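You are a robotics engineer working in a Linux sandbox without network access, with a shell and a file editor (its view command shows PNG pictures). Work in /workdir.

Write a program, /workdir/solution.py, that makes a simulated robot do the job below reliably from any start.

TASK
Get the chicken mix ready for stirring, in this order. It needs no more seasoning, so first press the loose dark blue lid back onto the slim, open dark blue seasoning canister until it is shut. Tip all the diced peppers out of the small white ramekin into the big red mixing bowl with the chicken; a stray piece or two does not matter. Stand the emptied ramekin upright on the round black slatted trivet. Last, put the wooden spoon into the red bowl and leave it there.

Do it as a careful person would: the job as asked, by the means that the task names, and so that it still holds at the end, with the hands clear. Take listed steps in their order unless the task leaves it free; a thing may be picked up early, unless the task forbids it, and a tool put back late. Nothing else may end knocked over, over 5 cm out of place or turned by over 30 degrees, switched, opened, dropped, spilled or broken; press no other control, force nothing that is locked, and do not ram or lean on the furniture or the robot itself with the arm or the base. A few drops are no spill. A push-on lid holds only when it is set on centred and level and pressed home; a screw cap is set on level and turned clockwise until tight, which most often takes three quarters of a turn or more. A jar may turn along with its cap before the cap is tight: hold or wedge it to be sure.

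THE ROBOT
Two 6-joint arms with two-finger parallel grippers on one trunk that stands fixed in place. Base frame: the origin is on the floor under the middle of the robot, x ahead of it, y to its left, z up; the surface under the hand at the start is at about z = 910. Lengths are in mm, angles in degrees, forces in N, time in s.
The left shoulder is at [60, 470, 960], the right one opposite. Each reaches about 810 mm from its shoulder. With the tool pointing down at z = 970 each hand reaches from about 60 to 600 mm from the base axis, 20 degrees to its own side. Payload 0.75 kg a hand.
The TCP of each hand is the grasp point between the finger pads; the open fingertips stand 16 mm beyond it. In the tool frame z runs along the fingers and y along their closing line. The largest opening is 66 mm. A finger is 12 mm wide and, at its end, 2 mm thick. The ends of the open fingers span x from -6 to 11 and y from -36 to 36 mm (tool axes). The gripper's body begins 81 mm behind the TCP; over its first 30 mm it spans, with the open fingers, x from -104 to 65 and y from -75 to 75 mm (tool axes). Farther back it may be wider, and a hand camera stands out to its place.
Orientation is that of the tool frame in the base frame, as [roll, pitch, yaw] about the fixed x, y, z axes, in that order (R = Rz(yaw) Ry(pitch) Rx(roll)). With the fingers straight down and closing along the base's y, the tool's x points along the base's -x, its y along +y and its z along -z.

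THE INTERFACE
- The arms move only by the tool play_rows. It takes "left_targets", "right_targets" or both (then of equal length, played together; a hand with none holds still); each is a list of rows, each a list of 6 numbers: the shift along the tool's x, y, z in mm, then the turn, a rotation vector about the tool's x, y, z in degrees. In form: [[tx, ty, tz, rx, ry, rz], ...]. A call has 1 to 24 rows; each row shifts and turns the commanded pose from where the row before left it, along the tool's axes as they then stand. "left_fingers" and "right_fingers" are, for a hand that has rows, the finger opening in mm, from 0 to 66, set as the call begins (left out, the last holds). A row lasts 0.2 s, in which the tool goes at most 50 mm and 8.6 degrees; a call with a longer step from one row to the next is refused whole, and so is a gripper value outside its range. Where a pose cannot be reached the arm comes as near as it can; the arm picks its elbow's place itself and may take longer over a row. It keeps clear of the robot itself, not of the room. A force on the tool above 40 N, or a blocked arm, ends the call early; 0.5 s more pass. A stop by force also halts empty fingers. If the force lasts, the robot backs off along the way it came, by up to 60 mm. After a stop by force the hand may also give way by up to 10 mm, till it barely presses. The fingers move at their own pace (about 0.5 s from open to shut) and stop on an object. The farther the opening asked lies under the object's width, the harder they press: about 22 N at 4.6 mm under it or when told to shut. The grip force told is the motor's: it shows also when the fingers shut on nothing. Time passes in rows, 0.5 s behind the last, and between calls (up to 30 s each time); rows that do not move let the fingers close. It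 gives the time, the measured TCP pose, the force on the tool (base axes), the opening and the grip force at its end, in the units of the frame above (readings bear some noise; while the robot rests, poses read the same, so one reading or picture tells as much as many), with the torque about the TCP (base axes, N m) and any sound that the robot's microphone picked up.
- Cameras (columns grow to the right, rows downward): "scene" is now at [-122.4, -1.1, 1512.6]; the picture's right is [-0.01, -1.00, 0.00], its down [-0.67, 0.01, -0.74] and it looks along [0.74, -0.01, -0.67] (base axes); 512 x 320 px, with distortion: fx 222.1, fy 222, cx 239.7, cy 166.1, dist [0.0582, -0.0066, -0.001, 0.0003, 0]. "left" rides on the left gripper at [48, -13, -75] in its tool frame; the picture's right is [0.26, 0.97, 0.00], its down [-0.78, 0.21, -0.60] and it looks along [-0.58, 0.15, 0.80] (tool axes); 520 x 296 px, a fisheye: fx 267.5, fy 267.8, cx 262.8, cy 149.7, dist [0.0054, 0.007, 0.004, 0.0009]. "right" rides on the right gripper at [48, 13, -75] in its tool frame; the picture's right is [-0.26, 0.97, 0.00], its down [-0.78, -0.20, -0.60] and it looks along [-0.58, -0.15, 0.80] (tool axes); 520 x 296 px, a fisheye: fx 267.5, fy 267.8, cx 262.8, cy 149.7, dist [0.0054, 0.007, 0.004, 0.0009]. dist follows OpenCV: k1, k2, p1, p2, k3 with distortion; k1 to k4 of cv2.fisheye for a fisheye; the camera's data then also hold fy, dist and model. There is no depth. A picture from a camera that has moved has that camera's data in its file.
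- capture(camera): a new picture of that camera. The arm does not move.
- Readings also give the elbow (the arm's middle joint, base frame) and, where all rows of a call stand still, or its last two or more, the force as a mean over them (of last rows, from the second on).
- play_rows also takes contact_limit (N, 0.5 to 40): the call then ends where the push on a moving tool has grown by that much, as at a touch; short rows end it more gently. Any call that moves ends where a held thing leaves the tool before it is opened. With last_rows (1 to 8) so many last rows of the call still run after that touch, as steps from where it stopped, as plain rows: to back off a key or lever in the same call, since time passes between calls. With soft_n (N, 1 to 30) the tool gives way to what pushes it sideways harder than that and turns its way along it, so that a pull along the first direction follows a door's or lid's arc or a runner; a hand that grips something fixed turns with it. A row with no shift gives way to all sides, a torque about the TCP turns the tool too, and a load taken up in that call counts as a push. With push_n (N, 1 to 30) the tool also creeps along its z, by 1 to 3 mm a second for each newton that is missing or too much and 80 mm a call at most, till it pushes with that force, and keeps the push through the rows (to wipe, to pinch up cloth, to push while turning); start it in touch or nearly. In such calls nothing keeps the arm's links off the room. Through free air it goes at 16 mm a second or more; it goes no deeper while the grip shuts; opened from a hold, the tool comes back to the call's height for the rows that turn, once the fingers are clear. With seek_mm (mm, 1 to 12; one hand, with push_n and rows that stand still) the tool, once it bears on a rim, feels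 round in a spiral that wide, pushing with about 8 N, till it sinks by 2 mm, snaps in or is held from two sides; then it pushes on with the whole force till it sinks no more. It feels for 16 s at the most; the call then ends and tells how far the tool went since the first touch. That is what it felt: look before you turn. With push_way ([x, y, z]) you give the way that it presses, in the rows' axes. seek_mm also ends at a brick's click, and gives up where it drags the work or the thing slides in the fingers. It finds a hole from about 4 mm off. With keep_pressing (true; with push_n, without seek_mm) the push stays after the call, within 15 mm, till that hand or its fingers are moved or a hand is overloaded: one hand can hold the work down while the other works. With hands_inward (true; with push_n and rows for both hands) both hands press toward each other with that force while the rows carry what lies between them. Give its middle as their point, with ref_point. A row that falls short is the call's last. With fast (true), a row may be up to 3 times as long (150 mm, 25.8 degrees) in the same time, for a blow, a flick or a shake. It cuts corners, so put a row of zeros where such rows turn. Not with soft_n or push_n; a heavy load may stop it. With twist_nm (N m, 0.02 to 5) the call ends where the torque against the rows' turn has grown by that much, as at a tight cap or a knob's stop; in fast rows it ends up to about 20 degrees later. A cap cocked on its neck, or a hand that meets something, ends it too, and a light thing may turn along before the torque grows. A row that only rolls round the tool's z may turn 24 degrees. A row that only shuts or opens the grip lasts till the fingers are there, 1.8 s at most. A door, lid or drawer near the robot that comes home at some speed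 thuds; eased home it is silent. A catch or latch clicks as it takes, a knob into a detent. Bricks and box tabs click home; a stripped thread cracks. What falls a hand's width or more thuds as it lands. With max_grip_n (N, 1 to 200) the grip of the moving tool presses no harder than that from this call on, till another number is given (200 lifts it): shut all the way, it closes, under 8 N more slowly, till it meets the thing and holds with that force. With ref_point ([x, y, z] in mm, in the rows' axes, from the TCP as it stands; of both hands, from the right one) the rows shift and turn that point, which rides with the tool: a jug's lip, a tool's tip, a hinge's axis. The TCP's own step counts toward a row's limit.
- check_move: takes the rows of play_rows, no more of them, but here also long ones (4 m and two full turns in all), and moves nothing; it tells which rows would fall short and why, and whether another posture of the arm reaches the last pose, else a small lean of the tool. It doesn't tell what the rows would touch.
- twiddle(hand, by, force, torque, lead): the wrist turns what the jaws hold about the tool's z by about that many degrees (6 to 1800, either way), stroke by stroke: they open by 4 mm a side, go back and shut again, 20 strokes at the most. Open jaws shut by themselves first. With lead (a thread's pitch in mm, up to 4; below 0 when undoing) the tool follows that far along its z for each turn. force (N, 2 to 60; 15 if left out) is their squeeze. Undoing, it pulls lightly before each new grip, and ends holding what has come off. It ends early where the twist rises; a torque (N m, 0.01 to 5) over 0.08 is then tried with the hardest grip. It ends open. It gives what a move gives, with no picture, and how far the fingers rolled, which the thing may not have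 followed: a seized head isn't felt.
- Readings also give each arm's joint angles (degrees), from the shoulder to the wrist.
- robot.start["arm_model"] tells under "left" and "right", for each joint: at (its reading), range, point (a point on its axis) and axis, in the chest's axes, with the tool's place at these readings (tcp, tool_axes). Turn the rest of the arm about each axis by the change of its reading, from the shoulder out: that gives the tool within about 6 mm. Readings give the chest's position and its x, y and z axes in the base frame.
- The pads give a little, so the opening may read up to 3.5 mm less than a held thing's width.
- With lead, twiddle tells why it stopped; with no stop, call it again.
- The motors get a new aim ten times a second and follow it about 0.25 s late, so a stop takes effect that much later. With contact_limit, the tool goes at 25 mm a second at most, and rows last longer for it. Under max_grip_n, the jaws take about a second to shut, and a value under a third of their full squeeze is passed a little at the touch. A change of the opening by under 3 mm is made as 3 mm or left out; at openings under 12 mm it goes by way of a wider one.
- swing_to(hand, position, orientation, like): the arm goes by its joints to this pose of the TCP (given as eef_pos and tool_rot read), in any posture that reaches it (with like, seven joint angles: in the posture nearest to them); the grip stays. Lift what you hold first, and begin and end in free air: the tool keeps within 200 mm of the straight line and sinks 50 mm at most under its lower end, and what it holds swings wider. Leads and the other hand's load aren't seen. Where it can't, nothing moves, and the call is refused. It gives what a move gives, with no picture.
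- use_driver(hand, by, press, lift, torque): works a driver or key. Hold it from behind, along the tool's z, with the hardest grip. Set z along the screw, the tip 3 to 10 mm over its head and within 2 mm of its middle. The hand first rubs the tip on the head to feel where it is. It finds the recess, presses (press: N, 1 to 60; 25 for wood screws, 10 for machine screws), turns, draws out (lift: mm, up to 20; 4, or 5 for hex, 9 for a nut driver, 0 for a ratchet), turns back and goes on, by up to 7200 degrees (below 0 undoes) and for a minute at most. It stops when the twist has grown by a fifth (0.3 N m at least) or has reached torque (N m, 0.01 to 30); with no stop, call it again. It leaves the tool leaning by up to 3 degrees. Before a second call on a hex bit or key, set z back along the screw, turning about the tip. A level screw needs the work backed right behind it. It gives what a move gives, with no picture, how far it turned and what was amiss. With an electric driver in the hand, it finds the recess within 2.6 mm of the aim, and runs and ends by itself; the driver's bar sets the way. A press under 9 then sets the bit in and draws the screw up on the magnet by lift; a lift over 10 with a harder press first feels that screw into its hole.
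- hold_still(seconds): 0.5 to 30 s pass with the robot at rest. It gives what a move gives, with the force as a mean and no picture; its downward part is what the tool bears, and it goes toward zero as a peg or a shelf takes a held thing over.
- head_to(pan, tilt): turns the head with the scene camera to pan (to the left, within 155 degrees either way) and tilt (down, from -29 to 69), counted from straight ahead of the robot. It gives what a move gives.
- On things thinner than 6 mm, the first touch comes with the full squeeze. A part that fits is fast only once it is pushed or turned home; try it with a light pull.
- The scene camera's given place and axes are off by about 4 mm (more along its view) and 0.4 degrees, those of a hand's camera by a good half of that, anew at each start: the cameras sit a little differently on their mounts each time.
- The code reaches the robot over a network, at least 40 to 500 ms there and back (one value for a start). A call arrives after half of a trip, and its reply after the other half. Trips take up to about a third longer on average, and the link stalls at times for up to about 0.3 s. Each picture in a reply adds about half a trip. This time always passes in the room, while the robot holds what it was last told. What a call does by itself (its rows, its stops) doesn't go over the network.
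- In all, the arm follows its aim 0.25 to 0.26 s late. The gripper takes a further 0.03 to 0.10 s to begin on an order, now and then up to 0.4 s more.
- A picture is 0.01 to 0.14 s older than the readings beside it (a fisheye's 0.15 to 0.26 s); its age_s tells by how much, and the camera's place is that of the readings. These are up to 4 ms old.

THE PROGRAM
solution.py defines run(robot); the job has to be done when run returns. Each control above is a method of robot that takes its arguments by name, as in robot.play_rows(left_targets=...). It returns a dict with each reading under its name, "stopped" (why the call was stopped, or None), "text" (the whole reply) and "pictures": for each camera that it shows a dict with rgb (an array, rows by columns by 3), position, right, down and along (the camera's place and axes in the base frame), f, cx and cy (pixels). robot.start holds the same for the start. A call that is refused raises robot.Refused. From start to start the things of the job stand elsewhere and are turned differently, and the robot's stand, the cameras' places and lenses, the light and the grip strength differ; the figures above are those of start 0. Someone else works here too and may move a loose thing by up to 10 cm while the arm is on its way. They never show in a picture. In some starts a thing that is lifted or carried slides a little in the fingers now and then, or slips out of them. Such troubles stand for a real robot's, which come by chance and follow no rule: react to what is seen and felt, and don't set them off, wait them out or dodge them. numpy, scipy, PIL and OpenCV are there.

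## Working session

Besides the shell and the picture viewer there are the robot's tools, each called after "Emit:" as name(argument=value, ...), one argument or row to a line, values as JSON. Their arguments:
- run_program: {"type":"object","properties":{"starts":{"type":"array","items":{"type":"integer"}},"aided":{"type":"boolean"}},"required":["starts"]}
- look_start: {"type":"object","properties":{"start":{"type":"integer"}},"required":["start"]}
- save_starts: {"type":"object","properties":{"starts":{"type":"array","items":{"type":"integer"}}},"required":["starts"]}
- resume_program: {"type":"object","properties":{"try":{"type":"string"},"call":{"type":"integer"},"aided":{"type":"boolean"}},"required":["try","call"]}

Start 0 reads:
t: 0.0
left_eef_pos: [300.3, 469.6, 1158.1]
left_tool_rot: [-180.0, -0.4, -179.9]
left_ft_force: [0.3, 0.1, -0.3]
left_torque: [0.03, -0.04, 0.02]
left_width: 65.9
left_finger_force: 0.2
left_joint angles: [0.1, -19.2, 0.0, 90.8, 0.0, 108.9, 0.1]
left_elbow: [17.0, 469.9, 1263.1]
right_eef_pos: [300.2, -469.7, 1158.2]
right_tool_rot: [179.9, -0.4, 179.8]
right_ft_force: [-0.4, 0.0, -0.4]
right_torque: [-0.01, 0.0, 0.0]
right_width: 65.9
right_finger_force: 0.0
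right_joint angles: [0.0, -19.3, 0.0, 90.8, 0.1, 108.9, 0.2]
right_elbow: [17.0, -470.1, 1263.1]
chest position: [-0.2, -0.1, 959.9]
chest axes: [[1.0, 0.0, 0.0], [0.0, 1.0, 0.0], [0.0, 0.0, 1.0]]
head pan, tilt: [-0.8, 42.0]
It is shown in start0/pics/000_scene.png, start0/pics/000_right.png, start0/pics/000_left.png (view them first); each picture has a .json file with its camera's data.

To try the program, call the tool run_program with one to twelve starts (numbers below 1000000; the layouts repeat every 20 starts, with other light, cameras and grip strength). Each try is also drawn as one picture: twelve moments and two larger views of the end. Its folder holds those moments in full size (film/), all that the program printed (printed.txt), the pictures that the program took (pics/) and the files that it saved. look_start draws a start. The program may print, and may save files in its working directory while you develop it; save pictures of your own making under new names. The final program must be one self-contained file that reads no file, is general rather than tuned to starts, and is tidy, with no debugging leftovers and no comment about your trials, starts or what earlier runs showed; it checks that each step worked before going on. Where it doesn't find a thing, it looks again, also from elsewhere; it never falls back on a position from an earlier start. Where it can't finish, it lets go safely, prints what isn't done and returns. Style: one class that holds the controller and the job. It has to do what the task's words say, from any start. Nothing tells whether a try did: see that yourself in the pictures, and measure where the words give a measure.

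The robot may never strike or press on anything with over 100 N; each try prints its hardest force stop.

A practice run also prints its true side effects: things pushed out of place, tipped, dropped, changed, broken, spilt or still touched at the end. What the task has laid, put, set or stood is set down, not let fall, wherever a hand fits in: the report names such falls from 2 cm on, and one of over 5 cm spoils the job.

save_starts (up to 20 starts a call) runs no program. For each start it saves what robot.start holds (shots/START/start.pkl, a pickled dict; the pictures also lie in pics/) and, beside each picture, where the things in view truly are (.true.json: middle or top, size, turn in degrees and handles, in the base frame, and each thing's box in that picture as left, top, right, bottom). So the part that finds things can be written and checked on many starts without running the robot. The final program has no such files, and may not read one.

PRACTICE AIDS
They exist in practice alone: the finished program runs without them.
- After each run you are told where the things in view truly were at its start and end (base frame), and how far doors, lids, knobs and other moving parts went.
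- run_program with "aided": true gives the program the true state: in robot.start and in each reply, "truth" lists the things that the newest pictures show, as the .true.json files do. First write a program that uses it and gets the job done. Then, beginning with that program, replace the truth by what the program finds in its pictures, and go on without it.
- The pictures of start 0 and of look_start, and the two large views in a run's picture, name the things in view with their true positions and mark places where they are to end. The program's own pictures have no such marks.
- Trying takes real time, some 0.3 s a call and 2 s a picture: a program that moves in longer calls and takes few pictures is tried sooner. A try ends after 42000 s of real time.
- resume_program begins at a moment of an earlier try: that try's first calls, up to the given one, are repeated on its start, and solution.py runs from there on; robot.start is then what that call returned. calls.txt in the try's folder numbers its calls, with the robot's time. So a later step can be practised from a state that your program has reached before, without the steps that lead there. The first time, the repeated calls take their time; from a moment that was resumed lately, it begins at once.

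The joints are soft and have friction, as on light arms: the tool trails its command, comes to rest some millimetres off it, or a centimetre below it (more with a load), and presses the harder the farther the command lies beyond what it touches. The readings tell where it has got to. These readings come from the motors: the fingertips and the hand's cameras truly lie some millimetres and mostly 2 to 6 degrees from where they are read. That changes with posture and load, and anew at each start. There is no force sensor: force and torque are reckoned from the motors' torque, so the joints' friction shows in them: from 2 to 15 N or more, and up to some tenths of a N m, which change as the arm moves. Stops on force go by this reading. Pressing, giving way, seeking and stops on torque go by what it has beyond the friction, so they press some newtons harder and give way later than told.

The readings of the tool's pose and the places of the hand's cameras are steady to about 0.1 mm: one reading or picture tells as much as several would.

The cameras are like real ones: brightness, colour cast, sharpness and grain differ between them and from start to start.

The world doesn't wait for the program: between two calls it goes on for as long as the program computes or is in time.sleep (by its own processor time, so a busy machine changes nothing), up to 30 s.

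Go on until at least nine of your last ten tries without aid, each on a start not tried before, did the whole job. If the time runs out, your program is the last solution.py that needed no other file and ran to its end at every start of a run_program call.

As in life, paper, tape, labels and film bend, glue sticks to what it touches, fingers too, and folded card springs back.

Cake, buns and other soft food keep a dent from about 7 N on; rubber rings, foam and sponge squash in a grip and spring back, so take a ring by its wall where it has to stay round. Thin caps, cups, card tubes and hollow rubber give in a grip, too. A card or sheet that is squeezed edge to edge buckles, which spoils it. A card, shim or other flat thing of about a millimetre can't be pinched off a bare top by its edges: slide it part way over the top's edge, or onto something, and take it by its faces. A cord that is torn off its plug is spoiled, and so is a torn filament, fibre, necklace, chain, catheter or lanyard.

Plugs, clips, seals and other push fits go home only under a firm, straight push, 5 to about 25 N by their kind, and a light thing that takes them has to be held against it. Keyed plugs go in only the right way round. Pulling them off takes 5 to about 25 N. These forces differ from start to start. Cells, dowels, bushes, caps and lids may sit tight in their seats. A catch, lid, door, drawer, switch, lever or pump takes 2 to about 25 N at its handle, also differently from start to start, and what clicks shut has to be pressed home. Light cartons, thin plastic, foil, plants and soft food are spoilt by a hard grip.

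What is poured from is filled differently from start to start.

```bash
cd /workdir; ls -laR . | head -50; cat start0/pics/*.json; nproc; free -g; python3 -c "import cv2, numpy, scipy; print(cv2.__version__, numpy.__version__, scipy.__version__)"
```

```text
.:
total 16
drwxr-xr-x  4 agent agent 4096 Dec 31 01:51 .
drwxr-xr-x 22 root  root  4096 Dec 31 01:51 ..
drwxr-xr-x  2 agent agent 4096 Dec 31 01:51 pics
drwxr-xr-x  3 agent agent 4096 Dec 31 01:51 start0

./pics:
total 8
drwxr-xr-x 2 agent agent 4096 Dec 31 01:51 .
drwxr-xr-x 4 agent agent 4096 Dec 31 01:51 ..

./start0:
total 12
drwxr-xr-x 3 agent agent 4096 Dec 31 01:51 .
drwxr-xr-x 4 agent agent 4096 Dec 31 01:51 ..
drwxr-xr-x 2 agent agent 4096 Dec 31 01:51 pics

./start0/pics:
total 708
drwxr-xr-x 2 agent agent   4096 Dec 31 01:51 .
drwxr-xr-x 3 agent agent   4096 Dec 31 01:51 ..
-rw-r--r-- 1 agent agent    268 Jan  1  1970 000_left.json
-rw-r--r-- 1 agent agent 228072 Jan  1  1970 000_left.png
-rw-r--r-- 1 agent agent    269 Jan  1  1970 000_right.json
-rw-r--r-- 1 agent agent 237741 Jan  1  1970 000_right.png
-rw-r--r-- 1 agent agent    275 Jan  1  1970 000_scene.json
-rw-r--r-- 1 agent agent 233176 Jan  1  1970 000_scene.png
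{"position": [252.7, 457.3, 1232.7], "right": [-0.2585, 0.966, 0.0014], "down": [0.7798, 0.2077, 0.5906], "along": [0.5703, 0.1538, -0.8069], "f": 267.5, "cx": 262.8, "cy": 149.7, "fy": 267.8, "dist": [0.0054, 0.007, 0.004, 0.0009], "model": "fisheye", "age_s": 0.229}{"position": [253.1, -458.3, 1233.3], "right": [0.2575, 0.9663, -0.001], "down": [0.7795, -0.207, 0.5911], "along": [0.571, -0.1531, -0.8066], "f": 267.5, "cx": 262.8, "cy": 149.7, "fy": 267.8, "dist": [0.0054, 0.007, 0.004, 0.0009], "model": "fisheye", "age_s": 0.203}{"position": [-122.4, -1.1, 1512.6], "right": [-0.0132, -0.9999, 0.0], "down": [-0.6685, 0.0088, -0.7437], "along": [0.7436, -0.0098, -0.6685], "f": 222.1, "cx": 239.7, "cy": 166.1, "fy": 222.0, "dist": [0.0582, -0.0066, -0.001, 0.0003, 0], "model": "radial", "age_s": 0.049}2
               total        used        free      shared  buff/cache   available
Mem:               3           0           3           0           0           3
Swap:              0           0           0
4.12.0 2.3.5 1.16.1
```

View /workdir/start0/pics/000_scene.png

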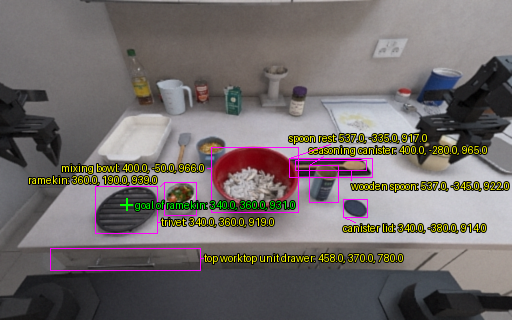

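View /workdir/start0/pics/000_right.png

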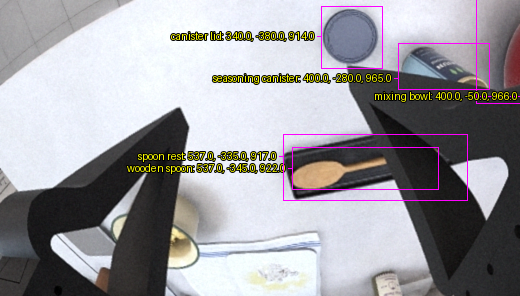

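View /workdir/start0/pics/000_left.png

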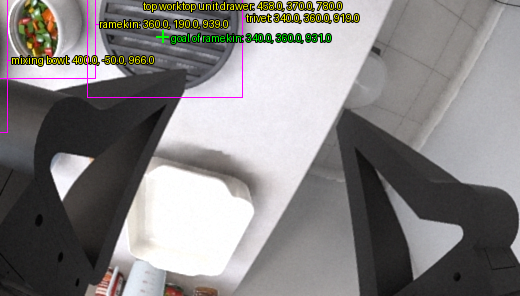

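Emit:
save_starts(
  starts=[0,1,2,3,4,5,6,7,8,9,10,11,12,13,14,15,16,17,18,19],
)

```text
shots/0: start.pkl, pics/000_scene.true.json, pics/000_right.true.json, pics/000_left.true.json
shots/1: start.pkl, pics/000_scene.true.json, pics/000_right.true.json, pics/000_left.true.json
shots/2: start.pkl, pics/000_scene.true.json, pics/000_right.true.json, pics/000_left.true.json
shots/3: start.pkl, pics/000_scene.true.json, pics/000_right.true.json, pics/000_left.true.json
shots/4: start.pkl, pics/000_scene.true.json, pics/000_right.true.json, pics/000_left.true.json
shots/5: start.pkl, pics/000_scene.true.json, pics/000_right.true.json, pics/000_left.true.json
shots/6: start.pkl, pics/000_scene.true.json, pics/000_right.true.json, pics/000_left.true.json
shots/7: start.pkl, pics/000_scene.true.json, pics/000_right.true.json, pics/000_left.true.json
shots/8: start.pkl, pics/000_scene.true.json, pics/000_right.true.json, pics/000_left.true.json
shots/9: start.pkl, pics/000_scene.true.json, pics/000_right.true.json, pics/000_left.true.json
shots/10: start.pkl, pics/000_scene.true.json, pics/000_right.true.json, pics/000_left.true.json
shots/11: start.pkl, pics/000_scene.true.json, pics/000_right.true.json, pics/000_left.true.json
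shots/12: start.pkl, pics/000_scene.true.json, pics/000_right.true.json, pics/000_left.true.json
shots/13: start.pkl, pics/000_scene.true.json, pics/000_right.true.json, pics/000_left.true.json
shots/14: start.pkl, pics/000_scene.true.json, pics/000_right.true.json, pics/000_left.true.json
shots/15: start.pkl, pics/000_scene.true.json, pics/000_right.true.json, pics/000_left.true.json
shots/16: start.pkl, pics/000_scene.true.json, pics/000_right.true.json, pics/000_left.true.json
shots/17: start.pkl, pics/000_scene.true.json, pics/000_right.true.json, pics/000_left.true.json
shots/18: start.pkl, pics/000_scene.true.json, pics/000_right.true.json, pics/000_left.true.json
shots/19: start.pkl, pics/000_scene.true.json, pics/000_right.true.json, pics/000_left.true.json
```

```bash
cd /workdir; ls -R shots/0; cat shots/0/pics/000_scene.true.json; python3 -c "
import pickle
s=pickle.load(open('shots/0/start.pkl','rb'))
for k,v in s.items():
    if k=='pictures':
        for c,p in v.items(): print(c,{a:(b if a!='rgb' else b.shape) for a,b in p.items()})
    else: print(k,repr(v))
"
```

```text
shots/0:
pics
start.pkl

shots/0/pics:
000_left.json
000_left.png
000_left.true.json
000_right.json
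000_right.png
000_right.true.json
000_scene.json
000_scene.png
000_scene.true.json
{"time_s": 0.0, "things": [{"name": "seasoning canister", "centre": [400.0, -280.0, 965.0], "size": [65.0, 65.0, 110.0], "yaw": -90.0, "tilt": 0, "foot_top_z": [910.0, 1020.0], "box": [309, 165, 338, 202]}, {"name": "ramekin", "centre": [360.0, 190.0, 939.0], "size": [98.0, 96.0, 58.0], "yaw": -90.0, "tilt": 0, "foot_top_z": [910.0, 968.0], "box": [164, 182, 196, 215]}, {"name": "mixing bowl", "centre": [400.0, -50.0, 966.0], "size": [275.0, 275.0, 112.0], "yaw": -90.0, "tilt": 0, "foot_top_z": [910.0, 1022.0], "box": [211, 147, 298, 212]}, {"name": "trivet", "centre": [340.0, 360.0, 919.0], "size": [180.0, 180.0, 18.0], "yaw": -90.0, "tilt": 0, "foot_top_z": [910.0, 928.0], "box": [95, 186, 157, 233]}, {"name": "wooden spoon", "centre": [537.0, -345.0, 922.0], "size": [299.0, 48.0, 16.0], "yaw": -89.0, "tilt": 0, "foot_top_z": [914.0, 930.0], "handles": [[536.0, -286.0, 920.0]], "box": [295, 160, 366, 170]}, {"name": "canister lid", "centre": [340.0, -380.0, 914.0], "size": [70.0, 70.0, 7.0], "yaw": -90.0, "tilt": 0, "foot_top_z": [910.0, 917.0], "box": [343, 199, 367, 217]}, {"name": "spoon rest", "centre": [537.0, -335.0, 917.0], "size": [330.0, 95.0, 14.0], "yaw": -89.0, "tilt": 0, "foot_top_z": [910.0, 924.0], "box": [289, 158, 372, 177]}, {"name": "top worktop unit drawer", "centre": [458.0, 370.0, 780.0], "handles": [[212.0, 370.0, 797.0]], "moves": "slides", "axis": [-1.0, 0.0, 0.0], "now": 0.0, "shut_open": [0.0, 475.0], "box": [50, 248, 200, 270]}]}stopped None
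text 't: 0.0\nleft_eef_pos: [300.3, 469.6, 1158.1]\nleft_tool_rot: [-180.0, -0.4, -179.9]\nleft_ft_force: [0.3, 0.1, -0.3]\nleft_torque: [0.03, -0.04, 0.02]\nleft_width: 65.9\nleft_finger_force: 0.2\nleft_joint angles: [0.1, -19.2, 0.0, 90.8, 0.0, 108.9, 0.1]\nleft_elbow: [17.0, 469.9, 1263.1]\nright_eef_pos: [300.2, -469.7, 1158.2]\nright_tool_rot: [179.9, -0.4, 179.8]\nright_ft_force: [-0.4, 0.0, -0.4]\nright_torque: [-0.01, 0.0, 0.0]\nright_width: 65.9\nright_finger_force: 0.0\nright_joint angles: [0.0, -19.3, 0.0, 90.8, 0.1, 108.9, 0.2]\nright_elbow: [17.0, -470.1, 1263.1]\nchest position: [-0.2, -0.1, 959.9]\nchest axes: [[1.0, 0.0, 0.0], [0.0, 1.0, 0.0], [0.0, 0.0, 1.0]]\nhead pan, tilt: [-0.8, 42.0]'
t 0.0
left_eef_pos [300.3, 469.6, 1158.1]
left_tool_rot [-180.0, -0.4, -179.9]
left_ft_force [0.3, 0.1, -0.3]
left_torque [0.03, -0.04, 0.02]
left_width 65.9
left_finger_force 0.2
left_joint angles [0.1, -19.2, 0.0, 90.8, 0.0, 108.9, 0.1]
left_elbow [17.0, 469.9, 1263.1]
right_eef_pos [300.2, -469.7, 1158.2]
right_tool_rot [179.9, -0.4, 179.8]
right_ft_force [-0.4, 0.0, -0.4]
right_torque [-0.01, 0.0, 0.0]
right_width 65.9
right_finger_force 0.0
right_joint angles [0.0, -19.3, 0.0, 90.8, 0.1, 108.9, 0.2]
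right_elbow [17.0, -470.1, 1263.1]
chest position [-0.2, -0.1, 959.9]
chest axes [[1.0, 0.0, 0.0], [0.0, 1.0, 0.0], [0.0, 0.0, 1.0]]
head pan, tilt [-0.8, 42.0]
scene {'position': array([-1.2240e+02, -1.1000e+00,  1.5126e+03]), 'right': array([-0.0132, -0.9999,  0.    ]), 'down': array([-0.6685,  0.0088, -0.7437]), 'along': array([ 0.7436, -0.0098, -0.6685]), 'f': 222.1, 'cx': 239.7, 'cy': 166.1, 'fy': 222.0, 'dist': array([ 0.0582, -0.0066, -0.001 ,  0.0003,  0.    ]), 'model': 'radial', 'age_s': 0.049, 'rgb': (320, 512, 3)}
right {'position': array([ 253.1, -458.3, 1233.3]), 'right': array([ 0.2575,  0.9663, -0.001 ]), 'down': array([ 0.7795, -0.207 ,  0.5911]), 'along': array([ 0.571 , -0.1531, -0.8066]), 'f': 267.5, 'cx': 262.8, 'cy': 149.7, 'fy': 267.8, 'dist': array([0.0054, 0.007 , 0.004 , 0.0009]), 'model': 'fisheye', 'age_s': 0.203, 'rgb': (296, 520, 3)}
left {'position': array([ 252.7,  457.3, 1232.7]), 'right': array([-0.2585,  0.966 ,  0.0014]), 'down': array([0.7798, 0.2077, 0.5906]), 'along': array([ 0.5703,  0.1538, -0.8069]), 'f': 267.5, 'cx': 262.8, 'cy': 149.7, 'fy': 267.8, 'dist': array([0.0054, 0.007 , 0.004 , 0.0009]), 'model': 'fisheye', 'age_s': 0.229, 'rgb': (296, 520, 3)}
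arm_model {'left': {'at': [0.06, -19.25, 0.0, 90.79, 0.02, 108.92, 0.1], 'range': [[-175.0, 175.0], [-104.0, 70.0], [0.0, 0.0], [2.0, 178.0], [-175.0, 175.0], [-105.0, 126.0], [-175.0, 175.0]], 'point': [[60.0, 470.0, -48.1], [60.0, 470.0, 0.0], [60.0, 470.0, 0.0], [17.3, 470.0, 302.9], [207.0, 469.9, 366.2], [301.9, 469.8, 397.8], [301.0, 469.7, 293.1]], 'axis': [[0.0, 0.0, -1.0], [0.001, 1.0, 0.0], [0.0, 0.0, 0.0], [0.001, 1.0, 0.0], [-0.9486, 0.001, -0.3166], [0.0011, 1.0, -0.0003], [0.0081, 0.0003, 1.0]], 'slides': [False, False, False, False, False, False, False], 'tcp': [300.3, 469.7, 198.1], 'tool_axes': [[-1.0, -0.0015, 0.0073], [-0.0015, 1.0, -0.0002], [-0.0073, -0.0003, -1.0]]}, 'right': {'at': [0.05, -19.27, 0.0, 90.79, 0.05, 108.93, 0.17], 'range': [[-175.0, 175.0], [-104.0, 70.0], [0.0, 0.0], [2.0, 178.0], [-175.0, 175.0], [-105.0, 126.0], [-175.0, 175.0]], 'point': [[60.0, -470.0, -48.1], [60.0, -470.0, 0.0], [60.0, -470.0, 0.0], [17.2, -470.0, 302.8], [206.9, -469.9, 366.3], [301.7, -469.8, 398.0], [300.9, -469.7, 293.2]], 'axis': [[0.0, 0.0, 1.0], [-0.0008, 1.0, 0.0], [0.0, 0.0, 0.0], [-0.0008, 1.0, 0.0], [0.9484, 0.0008, 0.3171], [-0.0011, 1.0, 0.0009], [-0.0078, 0.0009, -1.0]], 'slides': [False, False, False, False, False, False, False], 'tcp': [300.2, -469.6, 198.2], 'tool_axes': [[-1.0, 0.0027, 0.007], [0.0027, 1.0, 0.0009], [-0.007, 0.0009, -1.0]]}}
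```

```bash
cd /workdir; mkdir -p dev; python3 -c "
import pickle,numpy as np,cv2
for g in range(5):
    ims=[]
    for i in range(g*4,g*4+4):
        s=pickle.load(open(f'shots/{i}/start.pkl','rb'))
        im=s['pictures']['scene']['rgb'][:,:,::-1].copy()
        im=cv2.resize(im,None,fx=2,fy=2,interpolation=cv2.INTER_CUBIC)
        cv2.putText(im,str(i),(10,30),0,1,(0,255,255),2)
        ims.append(im)
    cv2.imwrite(f'dev/m{g}.png',np.vstack([np.hstack(ims[:2]),np.hstack(ims[2:])]))
"
```

```text
(no output)
```

View /workdir/dev/m0.png

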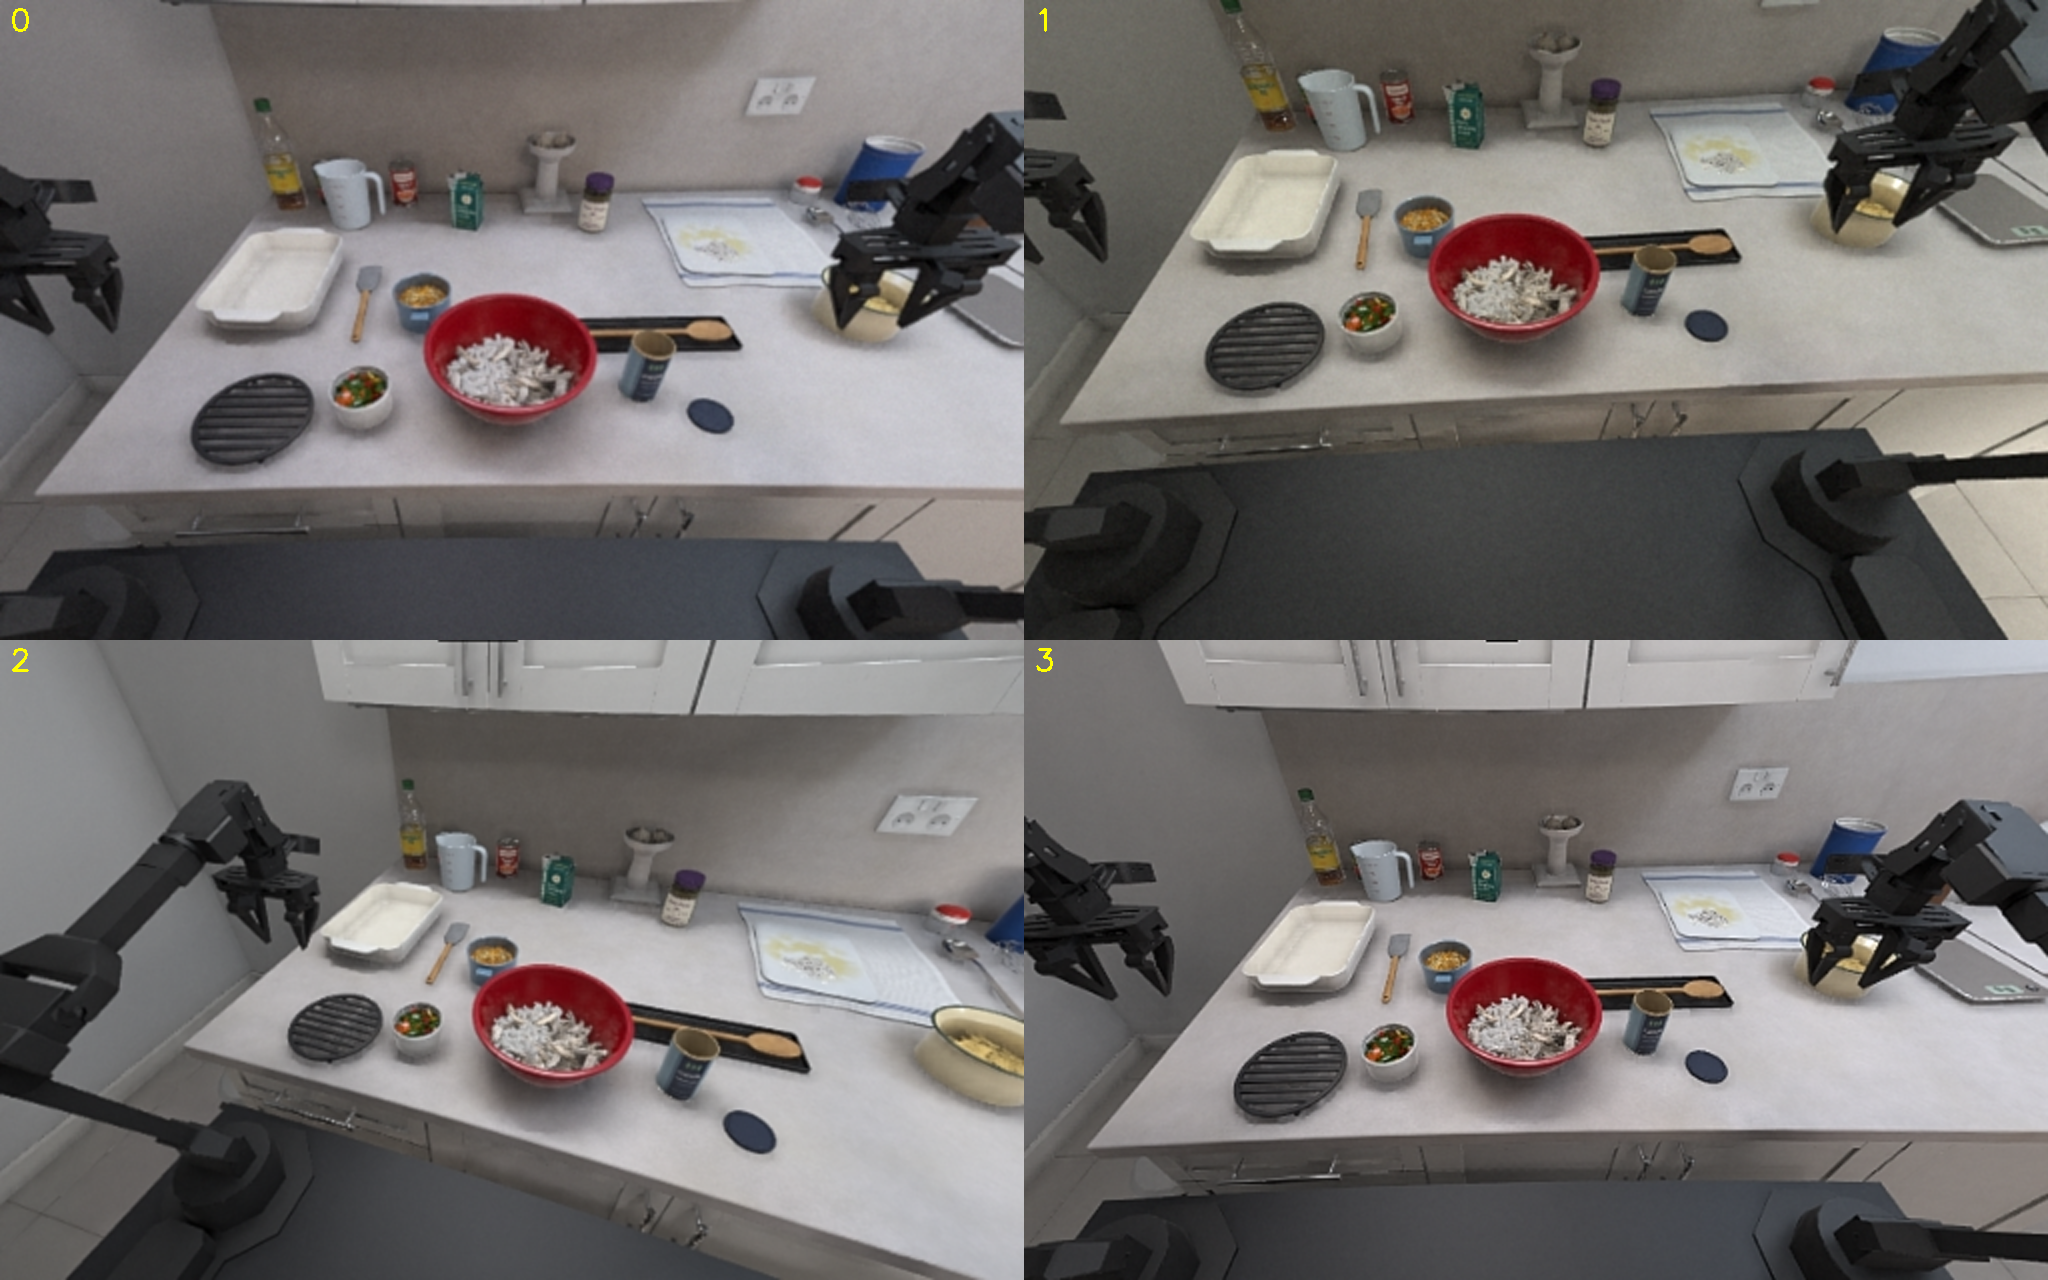

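```bash
cd /workdir; python3 -c "
import json,pickle,numpy as np
for i in range(20):
    t=json.load(open(f'shots/{i}/pics/000_scene.true.json'))
    s=pickle.load(open(f'shots/{i}/start.pkl','rb'))
    p=s['pictures']['scene']
    print(i,'cam',p['position'],p['f'],p['cx'],p['cy'],s['head pan, tilt'],s['chest position'],s['right_eef_pos'])
    for th in t['things']:
        if 'size' in th: print('    ',th['name'][:14].ljust(14),th['centre'],th['size'],th['yaw'],th.get('handles',''))
"
```

```text
0 cam [-1.2240e+02 -1.1000e+00  1.5126e+03] 222.1 239.7 166.1 [-0.8, 42.0] [-0.2, -0.1, 959.9] [300.2, -469.7, 1158.2]
     seasoning cani [400.0, -280.0, 965.0] [65.0, 65.0, 110.0] -90.0 
     ramekin        [360.0, 190.0, 939.0] [98.0, 96.0, 58.0] -90.0 
     mixing bowl    [400.0, -50.0, 966.0] [275.0, 275.0, 112.0] -90.0 
     trivet         [340.0, 360.0, 919.0] [180.0, 180.0, 18.0] -90.0 
     wooden spoon   [537.0, -345.0, 922.0] [299.0, 48.0, 16.0] -89.0 [[536.0, -286.0, 920.0]]
     canister lid   [340.0, -380.0, 914.0] [70.0, 70.0, 7.0] -90.0 
     spoon rest     [537.0, -335.0, 917.0] [330.0, 95.0, 14.0] -89.0 
1 cam [-130.    -4.  1500.2] 218.5 239.7 166.1 [-2.9, 50.8] [-0.1, 0.2, 960.0] [300.7, -469.9, 1158.7]
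     seasoning cani [400.0, -280.0, 965.0] [65.0, 65.0, 110.0] -90.0 
     ramekin        [360.0, 190.0, 939.0] [98.0, 96.0, 58.0] -90.0 
     mixing bowl    [400.0, -50.0, 966.0] [275.0, 275.0, 112.0] -90.0 
     trivet         [340.0, 360.0, 919.0] [180.0, 180.0, 18.0] -90.0 
     wooden spoon   [537.0, -345.0, 922.0] [299.0, 48.0, 16.0] -89.0 [[536.0, -286.0, 920.0]]
     canister lid   [340.0, -380.0, 914.0] [70.0, 70.0, 7.0] -90.0 
     spoon rest     [537.0, -335.0, 917.0] [330.0, 95.0, 14.0] -89.0 
     chip bowl      [580.0, -750.0, 953.0] [168.0, 164.0, 86.0] -90.0 
2 cam [-123.5   25.4 1518.5] 202.2 239.7 166.1 [16.9, 38.0] [0.3, -0.0, 960.0] [300.2, -470.2, 1158.5]
     seasoning cani [400.0, -180.0, 965.0] [65.0, 65.0, 110.0] -90.0 
     ramekin        [360.0, 290.0, 939.0] [98.0, 96.0, 58.0] -90.0 
     mixing bowl    [400.0, 50.0, 966.0] [275.0, 275.0, 112.0] -90.0 
     trivet         [340.0, 460.0, 919.0] [180.0, 180.0, 18.0] -90.0 
     wooden spoon   [537.0, -245.0, 922.0] [299.0, 48.0, 16.0] -89.0 [[536.0, -186.0, 920.0]]
     canister lid   [340.0, -280.0, 914.0] [70.0, 70.0, 7.0] -90.0 
     chip bowl      [580.0, -650.0, 953.0] [168.0, 164.0, 86.0] -90.0 
     spoon rest     [537.0, -235.0, 917.0] [330.0, 95.0, 14.0] -89.0 
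3 cam [-1.2050e+02 -1.4000e+00  1.5167e+03] 200.4 239.7 166.1 [-0.9, 39.2] [0.1, -0.0, 959.7] [300.3, -469.7, 1158.2]
     seasoning cani [400.0, -280.0, 965.0] [65.0, 65.0, 110.0] -90.0 
     ramekin        [360.0, 190.0, 939.0] [98.0, 96.0, 58.0] -90.0 
     mixing bowl    [400.0, -50.0, 966.0] [275.0, 275.0, 112.0] -90.0 
     trivet         [340.0, 360.0, 919.0] [180.0, 180.0, 18.0] -90.0 
     wooden spoon   [537.0, -345.0, 922.0] [299.0, 48.0, 16.0] -89.0 [[536.0, -286.0, 920.0]]
     canister lid   [340.0, -380.0, 914.0] [70.0, 70.0, 7.0] -90.0 
     spoon rest     [537.0, -335.0, 917.0] [330.0, 95.0, 14.0] -89.0 
4 cam [-124.2    2.3 1509.4] 245.0 239.7 166.1 [1.6, 44.2] [0.1, -0.0, 959.9] [300.6, -470.1, 1158.1]
     seasoning cani [400.0, -280.0, 965.0] [65.0, 65.0, 110.0] -90.0 
     ramekin        [360.0, 190.0, 939.0] [98.0, 96.0, 58.0] -90.0 
     mixing bowl    [400.0, -50.0, 966.0] [275.0, 275.0, 112.0] -90.0 
     trivet         [340.0, 360.0, 919.0] [180.0, 180.0, 18.0] -90.0 
     wooden spoon   [537.0, -345.0, 922.0] [299.0, 48.0, 16.0] -89.0 [[536.0, -286.0, 920.0]]
     canister lid   [340.0, -380.0, 914.0] [70.0, 70.0, 7.0] -90.0 
     spoon rest     [537.0, -335.0, 917.0] [330.0, 95.0, 14.0] -89.0 
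5 cam [-121.4   13.  1516.8] 204.3 239.7 166.1 [8.7, 39.1] [-0.1, -0.1, 959.8] [300.6, -470.2, 1158.4]
     seasoning cani [400.0, -230.0, 965.0] [65.0, 65.0, 110.0] -90.0 
     ramekin        [360.0, 240.0, 939.0] [98.0, 96.0, 58.0] -90.0 
     mixing bowl    [400.0, 0.0, 966.0] [275.0, 275.0, 112.0] -90.0 
     trivet         [340.0, 410.0, 919.0] [180.0, 180.0, 18.0] -90.0 
     wooden spoon   [537.0, -295.0, 922.0] [299.0, 48.0, 16.0] -89.0 [[536.0, -236.0, 920.0]]
     canister lid   [340.0, -330.0, 914.0] [70.0, 70.0, 7.0] -90.0 
     spoon rest     [537.0, -285.0, 917.0] [330.0, 95.0, 14.0] -89.0 
     chip bowl      [580.0, -700.0, 953.0] [168.0, 164.0, 86.0] -90.0 
6 cam [-1.2960e+02  1.5000e+00  1.5007e+03] 269.5 239.7 166.1 [1.1, 50.4] [0.0, -0.2, 960.1] [300.7, -470.6, 1158.4]
     seasoning cani [400.0, -280.0, 965.0] [65.0, 65.0, 110.0] -90.0 
     ramekin        [360.0, 190.0, 939.0] [98.0, 96.0, 58.0] -90.0 
     mixing bowl    [400.0, -50.0, 966.0] [275.0, 275.0, 112.0] -90.0 
     trivet         [340.0, 360.0, 919.0] [180.0, 180.0, 18.0] -90.0 
     wooden spoon   [537.0, -345.0, 922.0] [299.0, 48.0, 16.0] -89.0 [[536.0, -286.0, 920.0]]
     canister lid   [340.0, -380.0, 914.0] [70.0, 70.0, 7.0] -90.0 
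     spoon rest     [537.0, -335.0, 917.0] [330.0, 95.0, 14.0] -89.0 
7 cam [-128.8    6.7 1502.1] 267.2 239.7 166.1 [4.9, 49.4] [0.1, -0.2, 959.9] [300.4, -470.3, 1158.3]
     seasoning cani [400.0, -280.0, 965.0] [65.0, 65.0, 110.0] -90.0 
     ramekin        [360.0, 190.0, 939.0] [98.0, 96.0, 58.0] -90.0 
     mixing bowl    [400.0, -50.0, 966.0] [275.0, 275.0, 112.0] -90.0 
     trivet         [340.0, 360.0, 919.0] [180.0, 180.0, 18.0] -90.0 
     wooden spoon   [537.0, -345.0, 922.0] [299.0, 48.0, 16.0] -89.0 [[536.0, -286.0, 920.0]]
     canister lid   [340.0, -380.0, 914.0] [70.0, 70.0, 7.0] -90.0 
     spoon rest     [537.0, -335.0, 917.0] [330.0, 95.0, 14.0] -89.0 
8 cam [-124.5   13.4 1510.7] 216.6 239.7 166.1 [9.2, 43.3] [-0.1, 0.0, 960.0] [300.4, -470.4, 1157.7]
     seasoning cani [400.0, -280.0, 965.0] [65.0, 65.0, 110.0] -90.0 
     ramekin        [360.0, 190.0, 939.0] [98.0, 96.0, 58.0] -90.0 
     mixing bowl    [400.0, -50.0, 966.0] [275.0, 275.0, 112.0] -90.0 
     trivet         [340.0, 360.0, 919.0] [180.0, 180.0, 18.0] -90.0 
     wooden spoon   [537.0, -345.0, 922.0] [299.0, 48.0, 16.0] -89.0 [[536.0, -286.0, 920.0]]
     canister lid   [340.0, -380.0, 914.0] [70.0, 70.0, 7.0] -90.0 
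     spoon rest     [537.0, -335.0, 917.0] [330.0, 95.0, 14.0] -89.0 
9 cam [-133.1    9.3 1496.7] 202.2 239.7 166.1 [7.2, 53.4] [0.1, 0.1, 959.9] [300.3, -470.1, 1157.7]
     seasoning cani [400.0, -230.0, 965.0] [65.0, 65.0, 110.0] -90.0 
     ramekin        [360.0, 240.0, 939.0] [98.0, 96.0, 58.0] -90.0 
     mixing bowl    [400.0, 0.0, 966.0] [275.0, 275.0, 112.0] -90.0 
     trivet         [340.0, 410.0, 919.0] [180.0, 180.0, 18.0] -90.0 
     wooden spoon   [537.0, -295.0, 922.0] [299.0, 48.0, 16.0] -89.0 [[536.0, -236.0, 920.0]]
     canister lid   [340.0, -330.0, 914.0] [70.0, 70.0, 7.0] -90.0 
     spoon rest     [537.0, -285.0, 917.0] [330.0, 95.0, 14.0] -89.0 
     chip bowl      [580.0, -700.0, 953.0] [168.0, 164.0, 86.0] -90.0 
10 cam [-124.    -3.  1509.8] 208.6 239.7 166.1 [-2.0, 43.9] [-0.1, 0.1, 960.0] [300.8, -470.3, 1158.1]
     seasoning cani [400.0, -280.0, 965.0] [65.0, 65.0, 110.0] -90.0 
     ramekin        [360.0, 190.0, 939.0] [98.0, 96.0, 58.0] -90.0 
     mixing bowl    [400.0, -50.0, 966.0] [275.0, 275.0, 112.0] -90.0 
     trivet         [340.0, 360.0, 919.0] [180.0, 180.0, 18.0] -90.0 
     wooden spoon   [537.0, -345.0, 922.0] [299.0, 48.0, 16.0] -89.0 [[536.0, -286.0, 920.0]]
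     canister lid   [340.0, -380.0, 914.0] [70.0, 70.0, 7.0] -90.0 
     spoon rest     [537.0, -335.0, 917.0] [330.0, 95.0, 14.0] -89.0 
11 cam [-120.7    4.5 1516.6] 241.2 239.7 166.1 [2.9, 39.3] [0.2, 0.0, 960.1] [300.5, -470.2, 1158.0]
     seasoning cani [400.0, -280.0, 965.0] [65.0, 65.0, 110.0] -90.0 
     ramekin        [360.0, 190.0, 939.0] [98.0, 96.0, 58.0] -90.0 
     mixing bowl    [400.0, -50.0, 966.0] [275.0, 275.0, 112.0] -90.0 
     trivet         [340.0, 360.0, 919.0] [180.0, 180.0, 18.0] -90.0 
     wooden spoon   [537.0, -345.0, 922.0] [299.0, 48.0, 16.0] -89.0 [[536.0, -286.0, 920.0]]
     canister lid   [340.0, -380.0, 914.0] [70.0, 70.0, 7.0] -90.0 
     spoon rest     [537.0, -335.0, 917.0] [330.0, 95.0, 14.0] -89.0 
12 cam [-118.     5.7 1523.6] 191.8 239.7 166.1 [3.7, 34.7] [-0.2, 0.1, 959.9] [300.5, -469.8, 1158.1]
     seasoning cani [400.0, -280.0, 965.0] [65.0, 65.0, 110.0] -90.0 
     ramekin        [360.0, 190.0, 939.0] [98.0, 96.0, 58.0] -90.0 
     mixing bowl    [400.0, -50.0, 966.0] [275.0, 275.0, 112.0] -90.0 
     trivet         [340.0, 360.0, 919.0] [180.0, 180.0, 18.0] -90.0 
     wooden spoon   [537.0, -345.0, 922.0] [299.0, 48.0, 16.0] -89.0 [[536.0, -286.0, 920.0]]
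     canister lid   [340.0, -380.0, 914.0] [70.0, 70.0, 7.0] -90.0 
     spoon rest     [537.0, -335.0, 917.0] [330.0, 95.0, 14.0] -89.0 
13 cam [-123.9   -2.2 1509.8] 207.2 239.7 166.1 [-1.5, 43.9] [0.2, 0.1, 960.0] [300.4, -470.0, 1158.0]
     seasoning cani [400.0, -280.0, 965.0] [65.0, 65.0, 110.0] -90.0 
     ramekin        [360.0, 190.0, 939.0] [98.0, 96.0, 58.0] -90.0 
     mixing bowl    [400.0, -50.0, 966.0] [275.0, 275.0, 112.0] -90.0 
     trivet         [340.0, 360.0, 919.0] [180.0, 180.0, 18.0] -90.0 
     wooden spoon   [537.0, -345.0, 922.0] [299.0, 48.0, 16.0] -89.0 [[536.0, -286.0, 920.0]]
     canister lid   [340.0, -380.0, 914.0] [70.0, 70.0, 7.0] -90.0 
     spoon rest     [537.0, -335.0, 917.0] [330.0, 95.0, 14.0] -89.0 
     chip bowl      [580.0, -750.0, 953.0] [168.0, 164.0, 86.0] -90.0 
14 cam [-127.5   -4.  1503.8] 259.3 239.7 166.1 [-2.9, 48.1] [0.1, -0.2, 959.9] [300.6, -469.7, 1158.5]
     seasoning cani [400.0, -330.0, 965.0] [65.0, 65.0, 110.0] -90.0 
     ramekin        [360.0, 140.0, 939.0] [98.0, 96.0, 58.0] -90.0 
     mixing bowl    [400.0, -100.0, 966.0] [275.0, 275.0, 112.0] -90.0 
     trivet         [340.0, 310.0, 919.0] [180.0, 180.0, 18.0] -90.0 
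     wooden spoon   [537.0, -395.0, 922.0] [299.0, 48.0, 16.0] -89.0 [[536.0, -336.0, 920.0]]
     canister lid   [340.0, -430.0, 914.0] [70.0, 70.0, 7.0] -90.0 
     spoon rest     [537.0, -385.0, 917.0] [330.0, 95.0, 14.0] -89.0 
15 cam [-123.5    9.8 1511.6] 207.4 239.7 166.1 [6.7, 42.6] [-0.1, -0.1, 960.0] [300.7, -470.2, 1158.3]
     seasoning cani [500.0, -180.0, 965.0] [65.0, 65.0, 110.0] -90.0 
     ramekin        [460.0, 290.0, 939.0] [98.0, 96.0, 58.0] -90.0 
     mixing bowl    [500.0, 50.0, 966.0] [275.0, 275.0, 112.0] -90.0 
     trivet         [440.0, 460.0, 919.0] [180.0, 180.0, 18.0] -90.0 
     wooden spoon   [637.0, -245.0, 922.0] [299.0, 48.0, 16.0] -89.0 [[636.0, -186.0, 920.0]]
     canister lid   [440.0, -280.0, 914.0] [70.0, 70.0, 7.0] -90.0 
16 cam [-127.8    2.5 1503.5] 231.0 239.7 166.1 [1.8, 48.4] [-0.1, 0.1, 960.0] [300.5, -470.8, 1158.3]
     seasoning cani [450.0, -280.0, 965.0] [65.0, 65.0, 110.0] -90.0 
     ramekin        [410.0, 190.0, 939.0] [98.0, 96.0, 58.0] -90.0 
     mixing bowl    [450.0, -50.0, 966.0] [275.0, 275.0, 112.0] -90.0 
     trivet         [390.0, 360.0, 919.0] [180.0, 180.0, 18.0] -90.0 
     wooden spoon   [587.0, -345.0, 922.0] [299.0, 48.0, 16.0] -89.0 [[586.0, -286.0, 920.0]]
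     canister lid   [390.0, -380.0, 914.0] [70.0, 70.0, 7.0] -90.0 
     spoon rest     [587.0, -335.0, 917.0] [330.0, 95.0, 14.0] -89.0 
17 cam [-123.1    2.5 1511.3] 262.0 239.7 166.1 [1.7, 42.8] [-0.1, 0.0, 960.0] [300.4, -470.5, 1158.5]
     seasoning cani [450.0, -330.0, 965.0] [65.0, 65.0, 110.0] -90.0 
     ramekin        [410.0, 140.0, 939.0] [98.0, 96.0, 58.0] -90.0 
     mixing bowl    [450.0, -100.0, 966.0] [275.0, 275.0, 112.0] -90.0 
     trivet         [390.0, 310.0, 919.0] [180.0, 180.0, 18.0] -90.0 
     wooden spoon   [587.0, -395.0, 922.0] [299.0, 48.0, 16.0] -89.0 [[586.0, -336.0, 920.0]]
     canister lid   [390.0, -430.0, 914.0] [70.0, 70.0, 7.0] -90.0 
     spoon rest     [587.0, -385.0, 917.0] [330.0, 95.0, 14.0] -89.0 
18 cam [-121.8    9.9 1515. ] 267.8 239.7 166.1 [6.6, 40.3] [0.1, 0.1, 959.8] [300.4, -470.2, 1158.2]
     seasoning cani [400.0, -280.0, 965.0] [65.0, 65.0, 110.0] -90.0 
     ramekin        [360.0, 190.0, 939.0] [98.0, 96.0, 58.0] -90.0 
     mixing bowl    [400.0, -50.0, 966.0] [275.0, 275.0, 112.0] -90.0 
     trivet         [340.0, 360.0, 919.0] [180.0, 180.0, 18.0] -90.0 
     wooden spoon   [537.0, -345.0, 922.0] [299.0, 48.0, 16.0] -89.0 [[536.0, -286.0, 920.0]]
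     canister lid   [340.0, -380.0, 914.0] [70.0, 70.0, 7.0] -90.0 
     spoon rest     [537.0, -335.0, 917.0] [330.0, 95.0, 14.0] -89.0 
19 cam [-132.6   12.5 1498.1] 200.4 239.7 166.1 [9.6, 52.3] [0.1, -0.1, 959.9] [300.4, -470.1, 1158.1]
     seasoning cani [400.0, -180.0, 965.0] [65.0, 65.0, 110.0] -90.0 
     ramekin        [360.0, 290.0, 939.0] [98.0, 96.0, 58.0] -90.0 
     mixing bowl    [400.0, 50.0, 966.0] [275.0, 275.0, 112.0] -90.0 
     trivet         [340.0, 460.0, 919.0] [180.0, 180.0, 18.0] -90.0 
     wooden spoon   [537.0, -245.0, 922.0] [299.0, 48.0, 16.0] -89.0 [[536.0, -186.0, 920.0]]
     canister lid   [340.0, -280.0, 914.0] [70.0, 70.0, 7.0] -90.0 
     chip bowl      [580.0, -650.0, 953.0] [168.0, 164.0, 86.0] -90.0 
     spoon rest     [537.0, -235.0, 917.0] [330.0, 95.0, 14.0] -89.0 
```

```bash
cd /workdir; cat > solution.py <<'EOF'
import numpy as np, pickle
from scipy.spatial.transform import Rotation as Rot

def run(robot):
    s = robot.start
    cmd = {}
    for h in ('left','right'):
        cmd[h] = (np.array(s[h+'_eef_pos']), Rot.from_euler('xyz', s[h+'_tool_rot'], degrees=True).as_matrix())
    log=[]
    def go(h, p, R, fingers=None, step=30):
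        p0,R0 = cmd[h]; p=np.array(p,float)
        rv = Rot.from_matrix(R0.T@R).as_rotvec(degrees=True)
        n = int(max(1,np.ceil(np.linalg.norm(p-p0)/step),np.ceil(np.linalg.norm(rv)/6)))
        rows=[]; Rc=R0
        for i in range(n):
            rows.append(list(Rc.T@((p-p0)/n))+list(rv/n))
            Rc = Rc@Rot.from_rotvec(rv/n,degrees=True).as_matrix()
        kw={h+'_targets':[[float(v) for v in r] for r in rows]}
        if fingers is not None: kw[h+'_fingers']=fingers
        r=robot.play_rows(**kw)
        cmd[h]=(p,R)
        print('GO',h,p,np.round(Rot.from_matrix(R).as_euler('xyz',degrees=True),1)); print(r['text']); print(list(r['pictures']), list(r.keys()))
        log.append(r)
        return r
    def down(yaw=0,lean=0):
        return Rot.from_euler('z',yaw,degrees=True).as_matrix()@Rot.from_euler('y',lean,degrees=True).as_matrix()@np.diag([-1.,1,-1])
    def cap(c):
        r=robot.capture(camera=c); print(r['text']); log.append(r)
    go('right',[290,-390,1040],down()); cap('right')
    go('right',[310,-380,960],down()); cap('right'); cap('scene')
    go('right',[310,-380,1100],down())
    go('right',[370,-280,1070],down()); cap('right')
    go('right',[490,-330,1080],down()); cap('right')
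    go('left',[320,200,1040],down()); cap('left')
    go('left',[320,360,1040],down()); cap('left')
    r=robot.head_to(pan=-30,tilt=50); print(r['text'], list(r['pictures']))
    r=robot.hold_still(seconds=1); print(r['text'], list(r['pictures']))
    r=robot.check_move(left_targets=[[0,0,0,0,-120,0]]); print(r['text'], r.keys())
    pickle.dump(log,open('log.pkl','wb'))
EOF
```

```text
(no output)
```

Emit:
run_program(
  starts=[0],
  aided=true,
)

```text
start 0: the program ran to its end; ended at 21 s after 17 calls; force stops 0; side effects: none; picture: runs/002_start0/film.png
truly, at the start (base frame, mm): seasoning canister middle [400.0, -280.0, 965.0], turned -90.0 degrees; ramekin middle [360.0, 190.0, 939.0], turned -90.0 degrees; mixing bowl middle [400.0, -50.0, 966.0], turned -90.0 degrees; trivet middle [340.0, 360.0, 919.0], turned -90.0 degrees; wooden spoon middle [537.0, -345.0, 922.0], turned -89.0 degrees; canister lid middle [340.0, -380.0, 914.0], turned -90.0 degrees; spoon rest middle [537.0, -335.0, 917.0], turned -89.0 degrees; top worktop unit drawer middle [458.0, 370.0, 780.0], slid to 0.0 (shut 0.0, open 475.0)
truly, at the end (base frame, mm): seasoning canister middle [400.0, -280.0, 965.0], turned -90.0 degrees; ramekin middle [360.0, 190.0, 939.0], turned -90.0 degrees; mixing bowl middle [400.0, -50.0, 966.0], turned -90.0 degrees; trivet middle [340.0, 360.0, 919.0], turned -90.0 degrees; wooden spoon middle [537.0, -345.0, 922.0], turned -89.0 degrees; spoon rest middle [537.0, -335.0, 917.0], turned -89.0 degrees; canister lid middle [340.0, -380.0, 914.0], turned -90.0 degrees; top worktop unit drawer middle [458.0, 370.0, 780.0], slid to 0.0 (shut 0.0, open 475.0); cheese bowl middle [600.0, 110.0, 946.0], turned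 -90.0 degrees; oven dish middle [700.0, 430.0, 940.0], turned -2.0 degrees; silicone spatula middle [655.0, 245.0, 916.0], turned 3.0 degrees; second worktop unit drawer middle [458.0, 370.0, 636.0], slid to 0.0 (shut 0.0, open 475.0); chip bowl middle [580.0, -750.0, 953.0], turned -90.0 degrees
truly, parts that move: top worktop unit drawer slides from 0 (shut) to 475 (open) mm: 0 at the start, 0 to 0 on the way, 0 at the end; second worktop unit drawer slides from 0 (shut) to 475 (open) mm: 0 at the start, 0 to 0 on the way, 0 at the end
f_pos: [490.7, -329.4, 1077.9]
right_tool_rot: [-179.7, -0.2, 179.9]
right_ft_force: [-14.6, -4.5, -7.0]
right_torque: [0.06, -0.19, -0.06]
right_width: 65.9
right_finger_force: 0.1
right_joint angles: [18.2, 20.2, 0.0, 58.9, -0.2, 101.2, 18.2]
right_elbow: [212.1, -419.9, 1221.0]
left joints allow a turn about the tool's z of: [190.0, -150.0]
chest position: [-0.2, -0.1, 959.9]
chest axes: [[1.0, 0.0, 0.0], [0.0, 1.0, 0.0], [0.0, 0.0, 1.0]]
head pan, tilt: [-0.8, 42.0]
[] ['stopped', 'text', 't', 'left_eef_pos', 'left_tool_rot', 'left_ft_force', 'left_torque', 'left_width', 'left_finger_force', 'left_joint angles', 'left_elbow', 'right_eef_pos', 'right_tool_rot', 'right_ft_force', 'right_torque', 'right_width', 'right_finger_force', 'right_joint angles', 'right_elbow', "left joints allow a turn about the tool's z of", 'chest position', 'chest axes', 'head pan, tilt', 'truth', 'pictures']
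taken
t: 18.6
left_eef_pos: [323.6, 358.1, 1037.7]
left_tool_rot: [179.5, -0.6, -180.0]
left_ft_force: [10.0, -5.5, 3.5]
left_torque: [0.04, -0.15, 0.03]
left_width: 65.9
left_finger_force: 0.1
left_joint angles: [23.2, -13.1, 0.0, 108.5, -0.2, 85.4, 23.2]
left_elbow: [50.9, 473.9, 1266.0]
right_eef_pos: [490.9, -329.5, 1078.0]
right_tool_rot: [-179.7, -0.2, 179.9]
right_ft_force: [-13.7, -4.3, -6.1]
right_torque: [0.07, -0.21, -0.03]
right_width: 65.9
right_finger_force: 0.0
right_joint angles: [18.2, 20.2, 0.0, 58.8, -0.2, 101.2, 18.2]
right_elbow: [212.1, -419.9, 1221.0]
chest position: [-0.2, -0.1, 959.9]
chest axes: [[1.0, 0.0, 0.0], [0.0, 1.0, 0.0], [0.0, 0.0, 1.0]]
head pan, tilt: [-29.9, 50.0] []
t: 20.4
left_eef_pos: [323.4, 358.2, 1037.6]
left_tool_rot: [179.5, -0.6, -180.0]
left_ft_force: [9.6, -5.6, 1.7]
left_mean force: [9.24, -5.15, 2.41]
left_torque: [0.08, -0.11, 0.05]
left_width: 65.9
left_finger_force: 0.0
left_joint angles: [23.2, -13.1, 0.0, 108.5, -0.2, 85.4, 23.2]
left_elbow: [50.9, 473.9, 1266.0]
right_eef_pos: [491.0, -329.7, 1078.1]
right_tool_rot: [-179.7, -0.2, 179.9]
right_ft_force: [-10.6, -3.0, -4.1]
right_mean force: [-11.66, -3.47, -5.17]
right_torque: [0.04, -0.16, -0.02]
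right_width: 65.9
right_finger_force: 0.0
right_joint angles: [18.1, 20.3, 0.0, 58.8, -0.2, 101.2, 18.2]
right_elbow: [212.1, -419.9, 1221.0]
chest position: [-0.2, -0.1, 959.9]
chest axes: [[1.0, 0.0, 0.0], [0.0, 1.0, 0.0], [0.0, 0.0, 1.0]]
head pan, tilt: [-29.9, 50.0] []
every row is in reach dict_keys(['stopped', 'text', 'every row is in reach', 'truth', 'pictures'])
```

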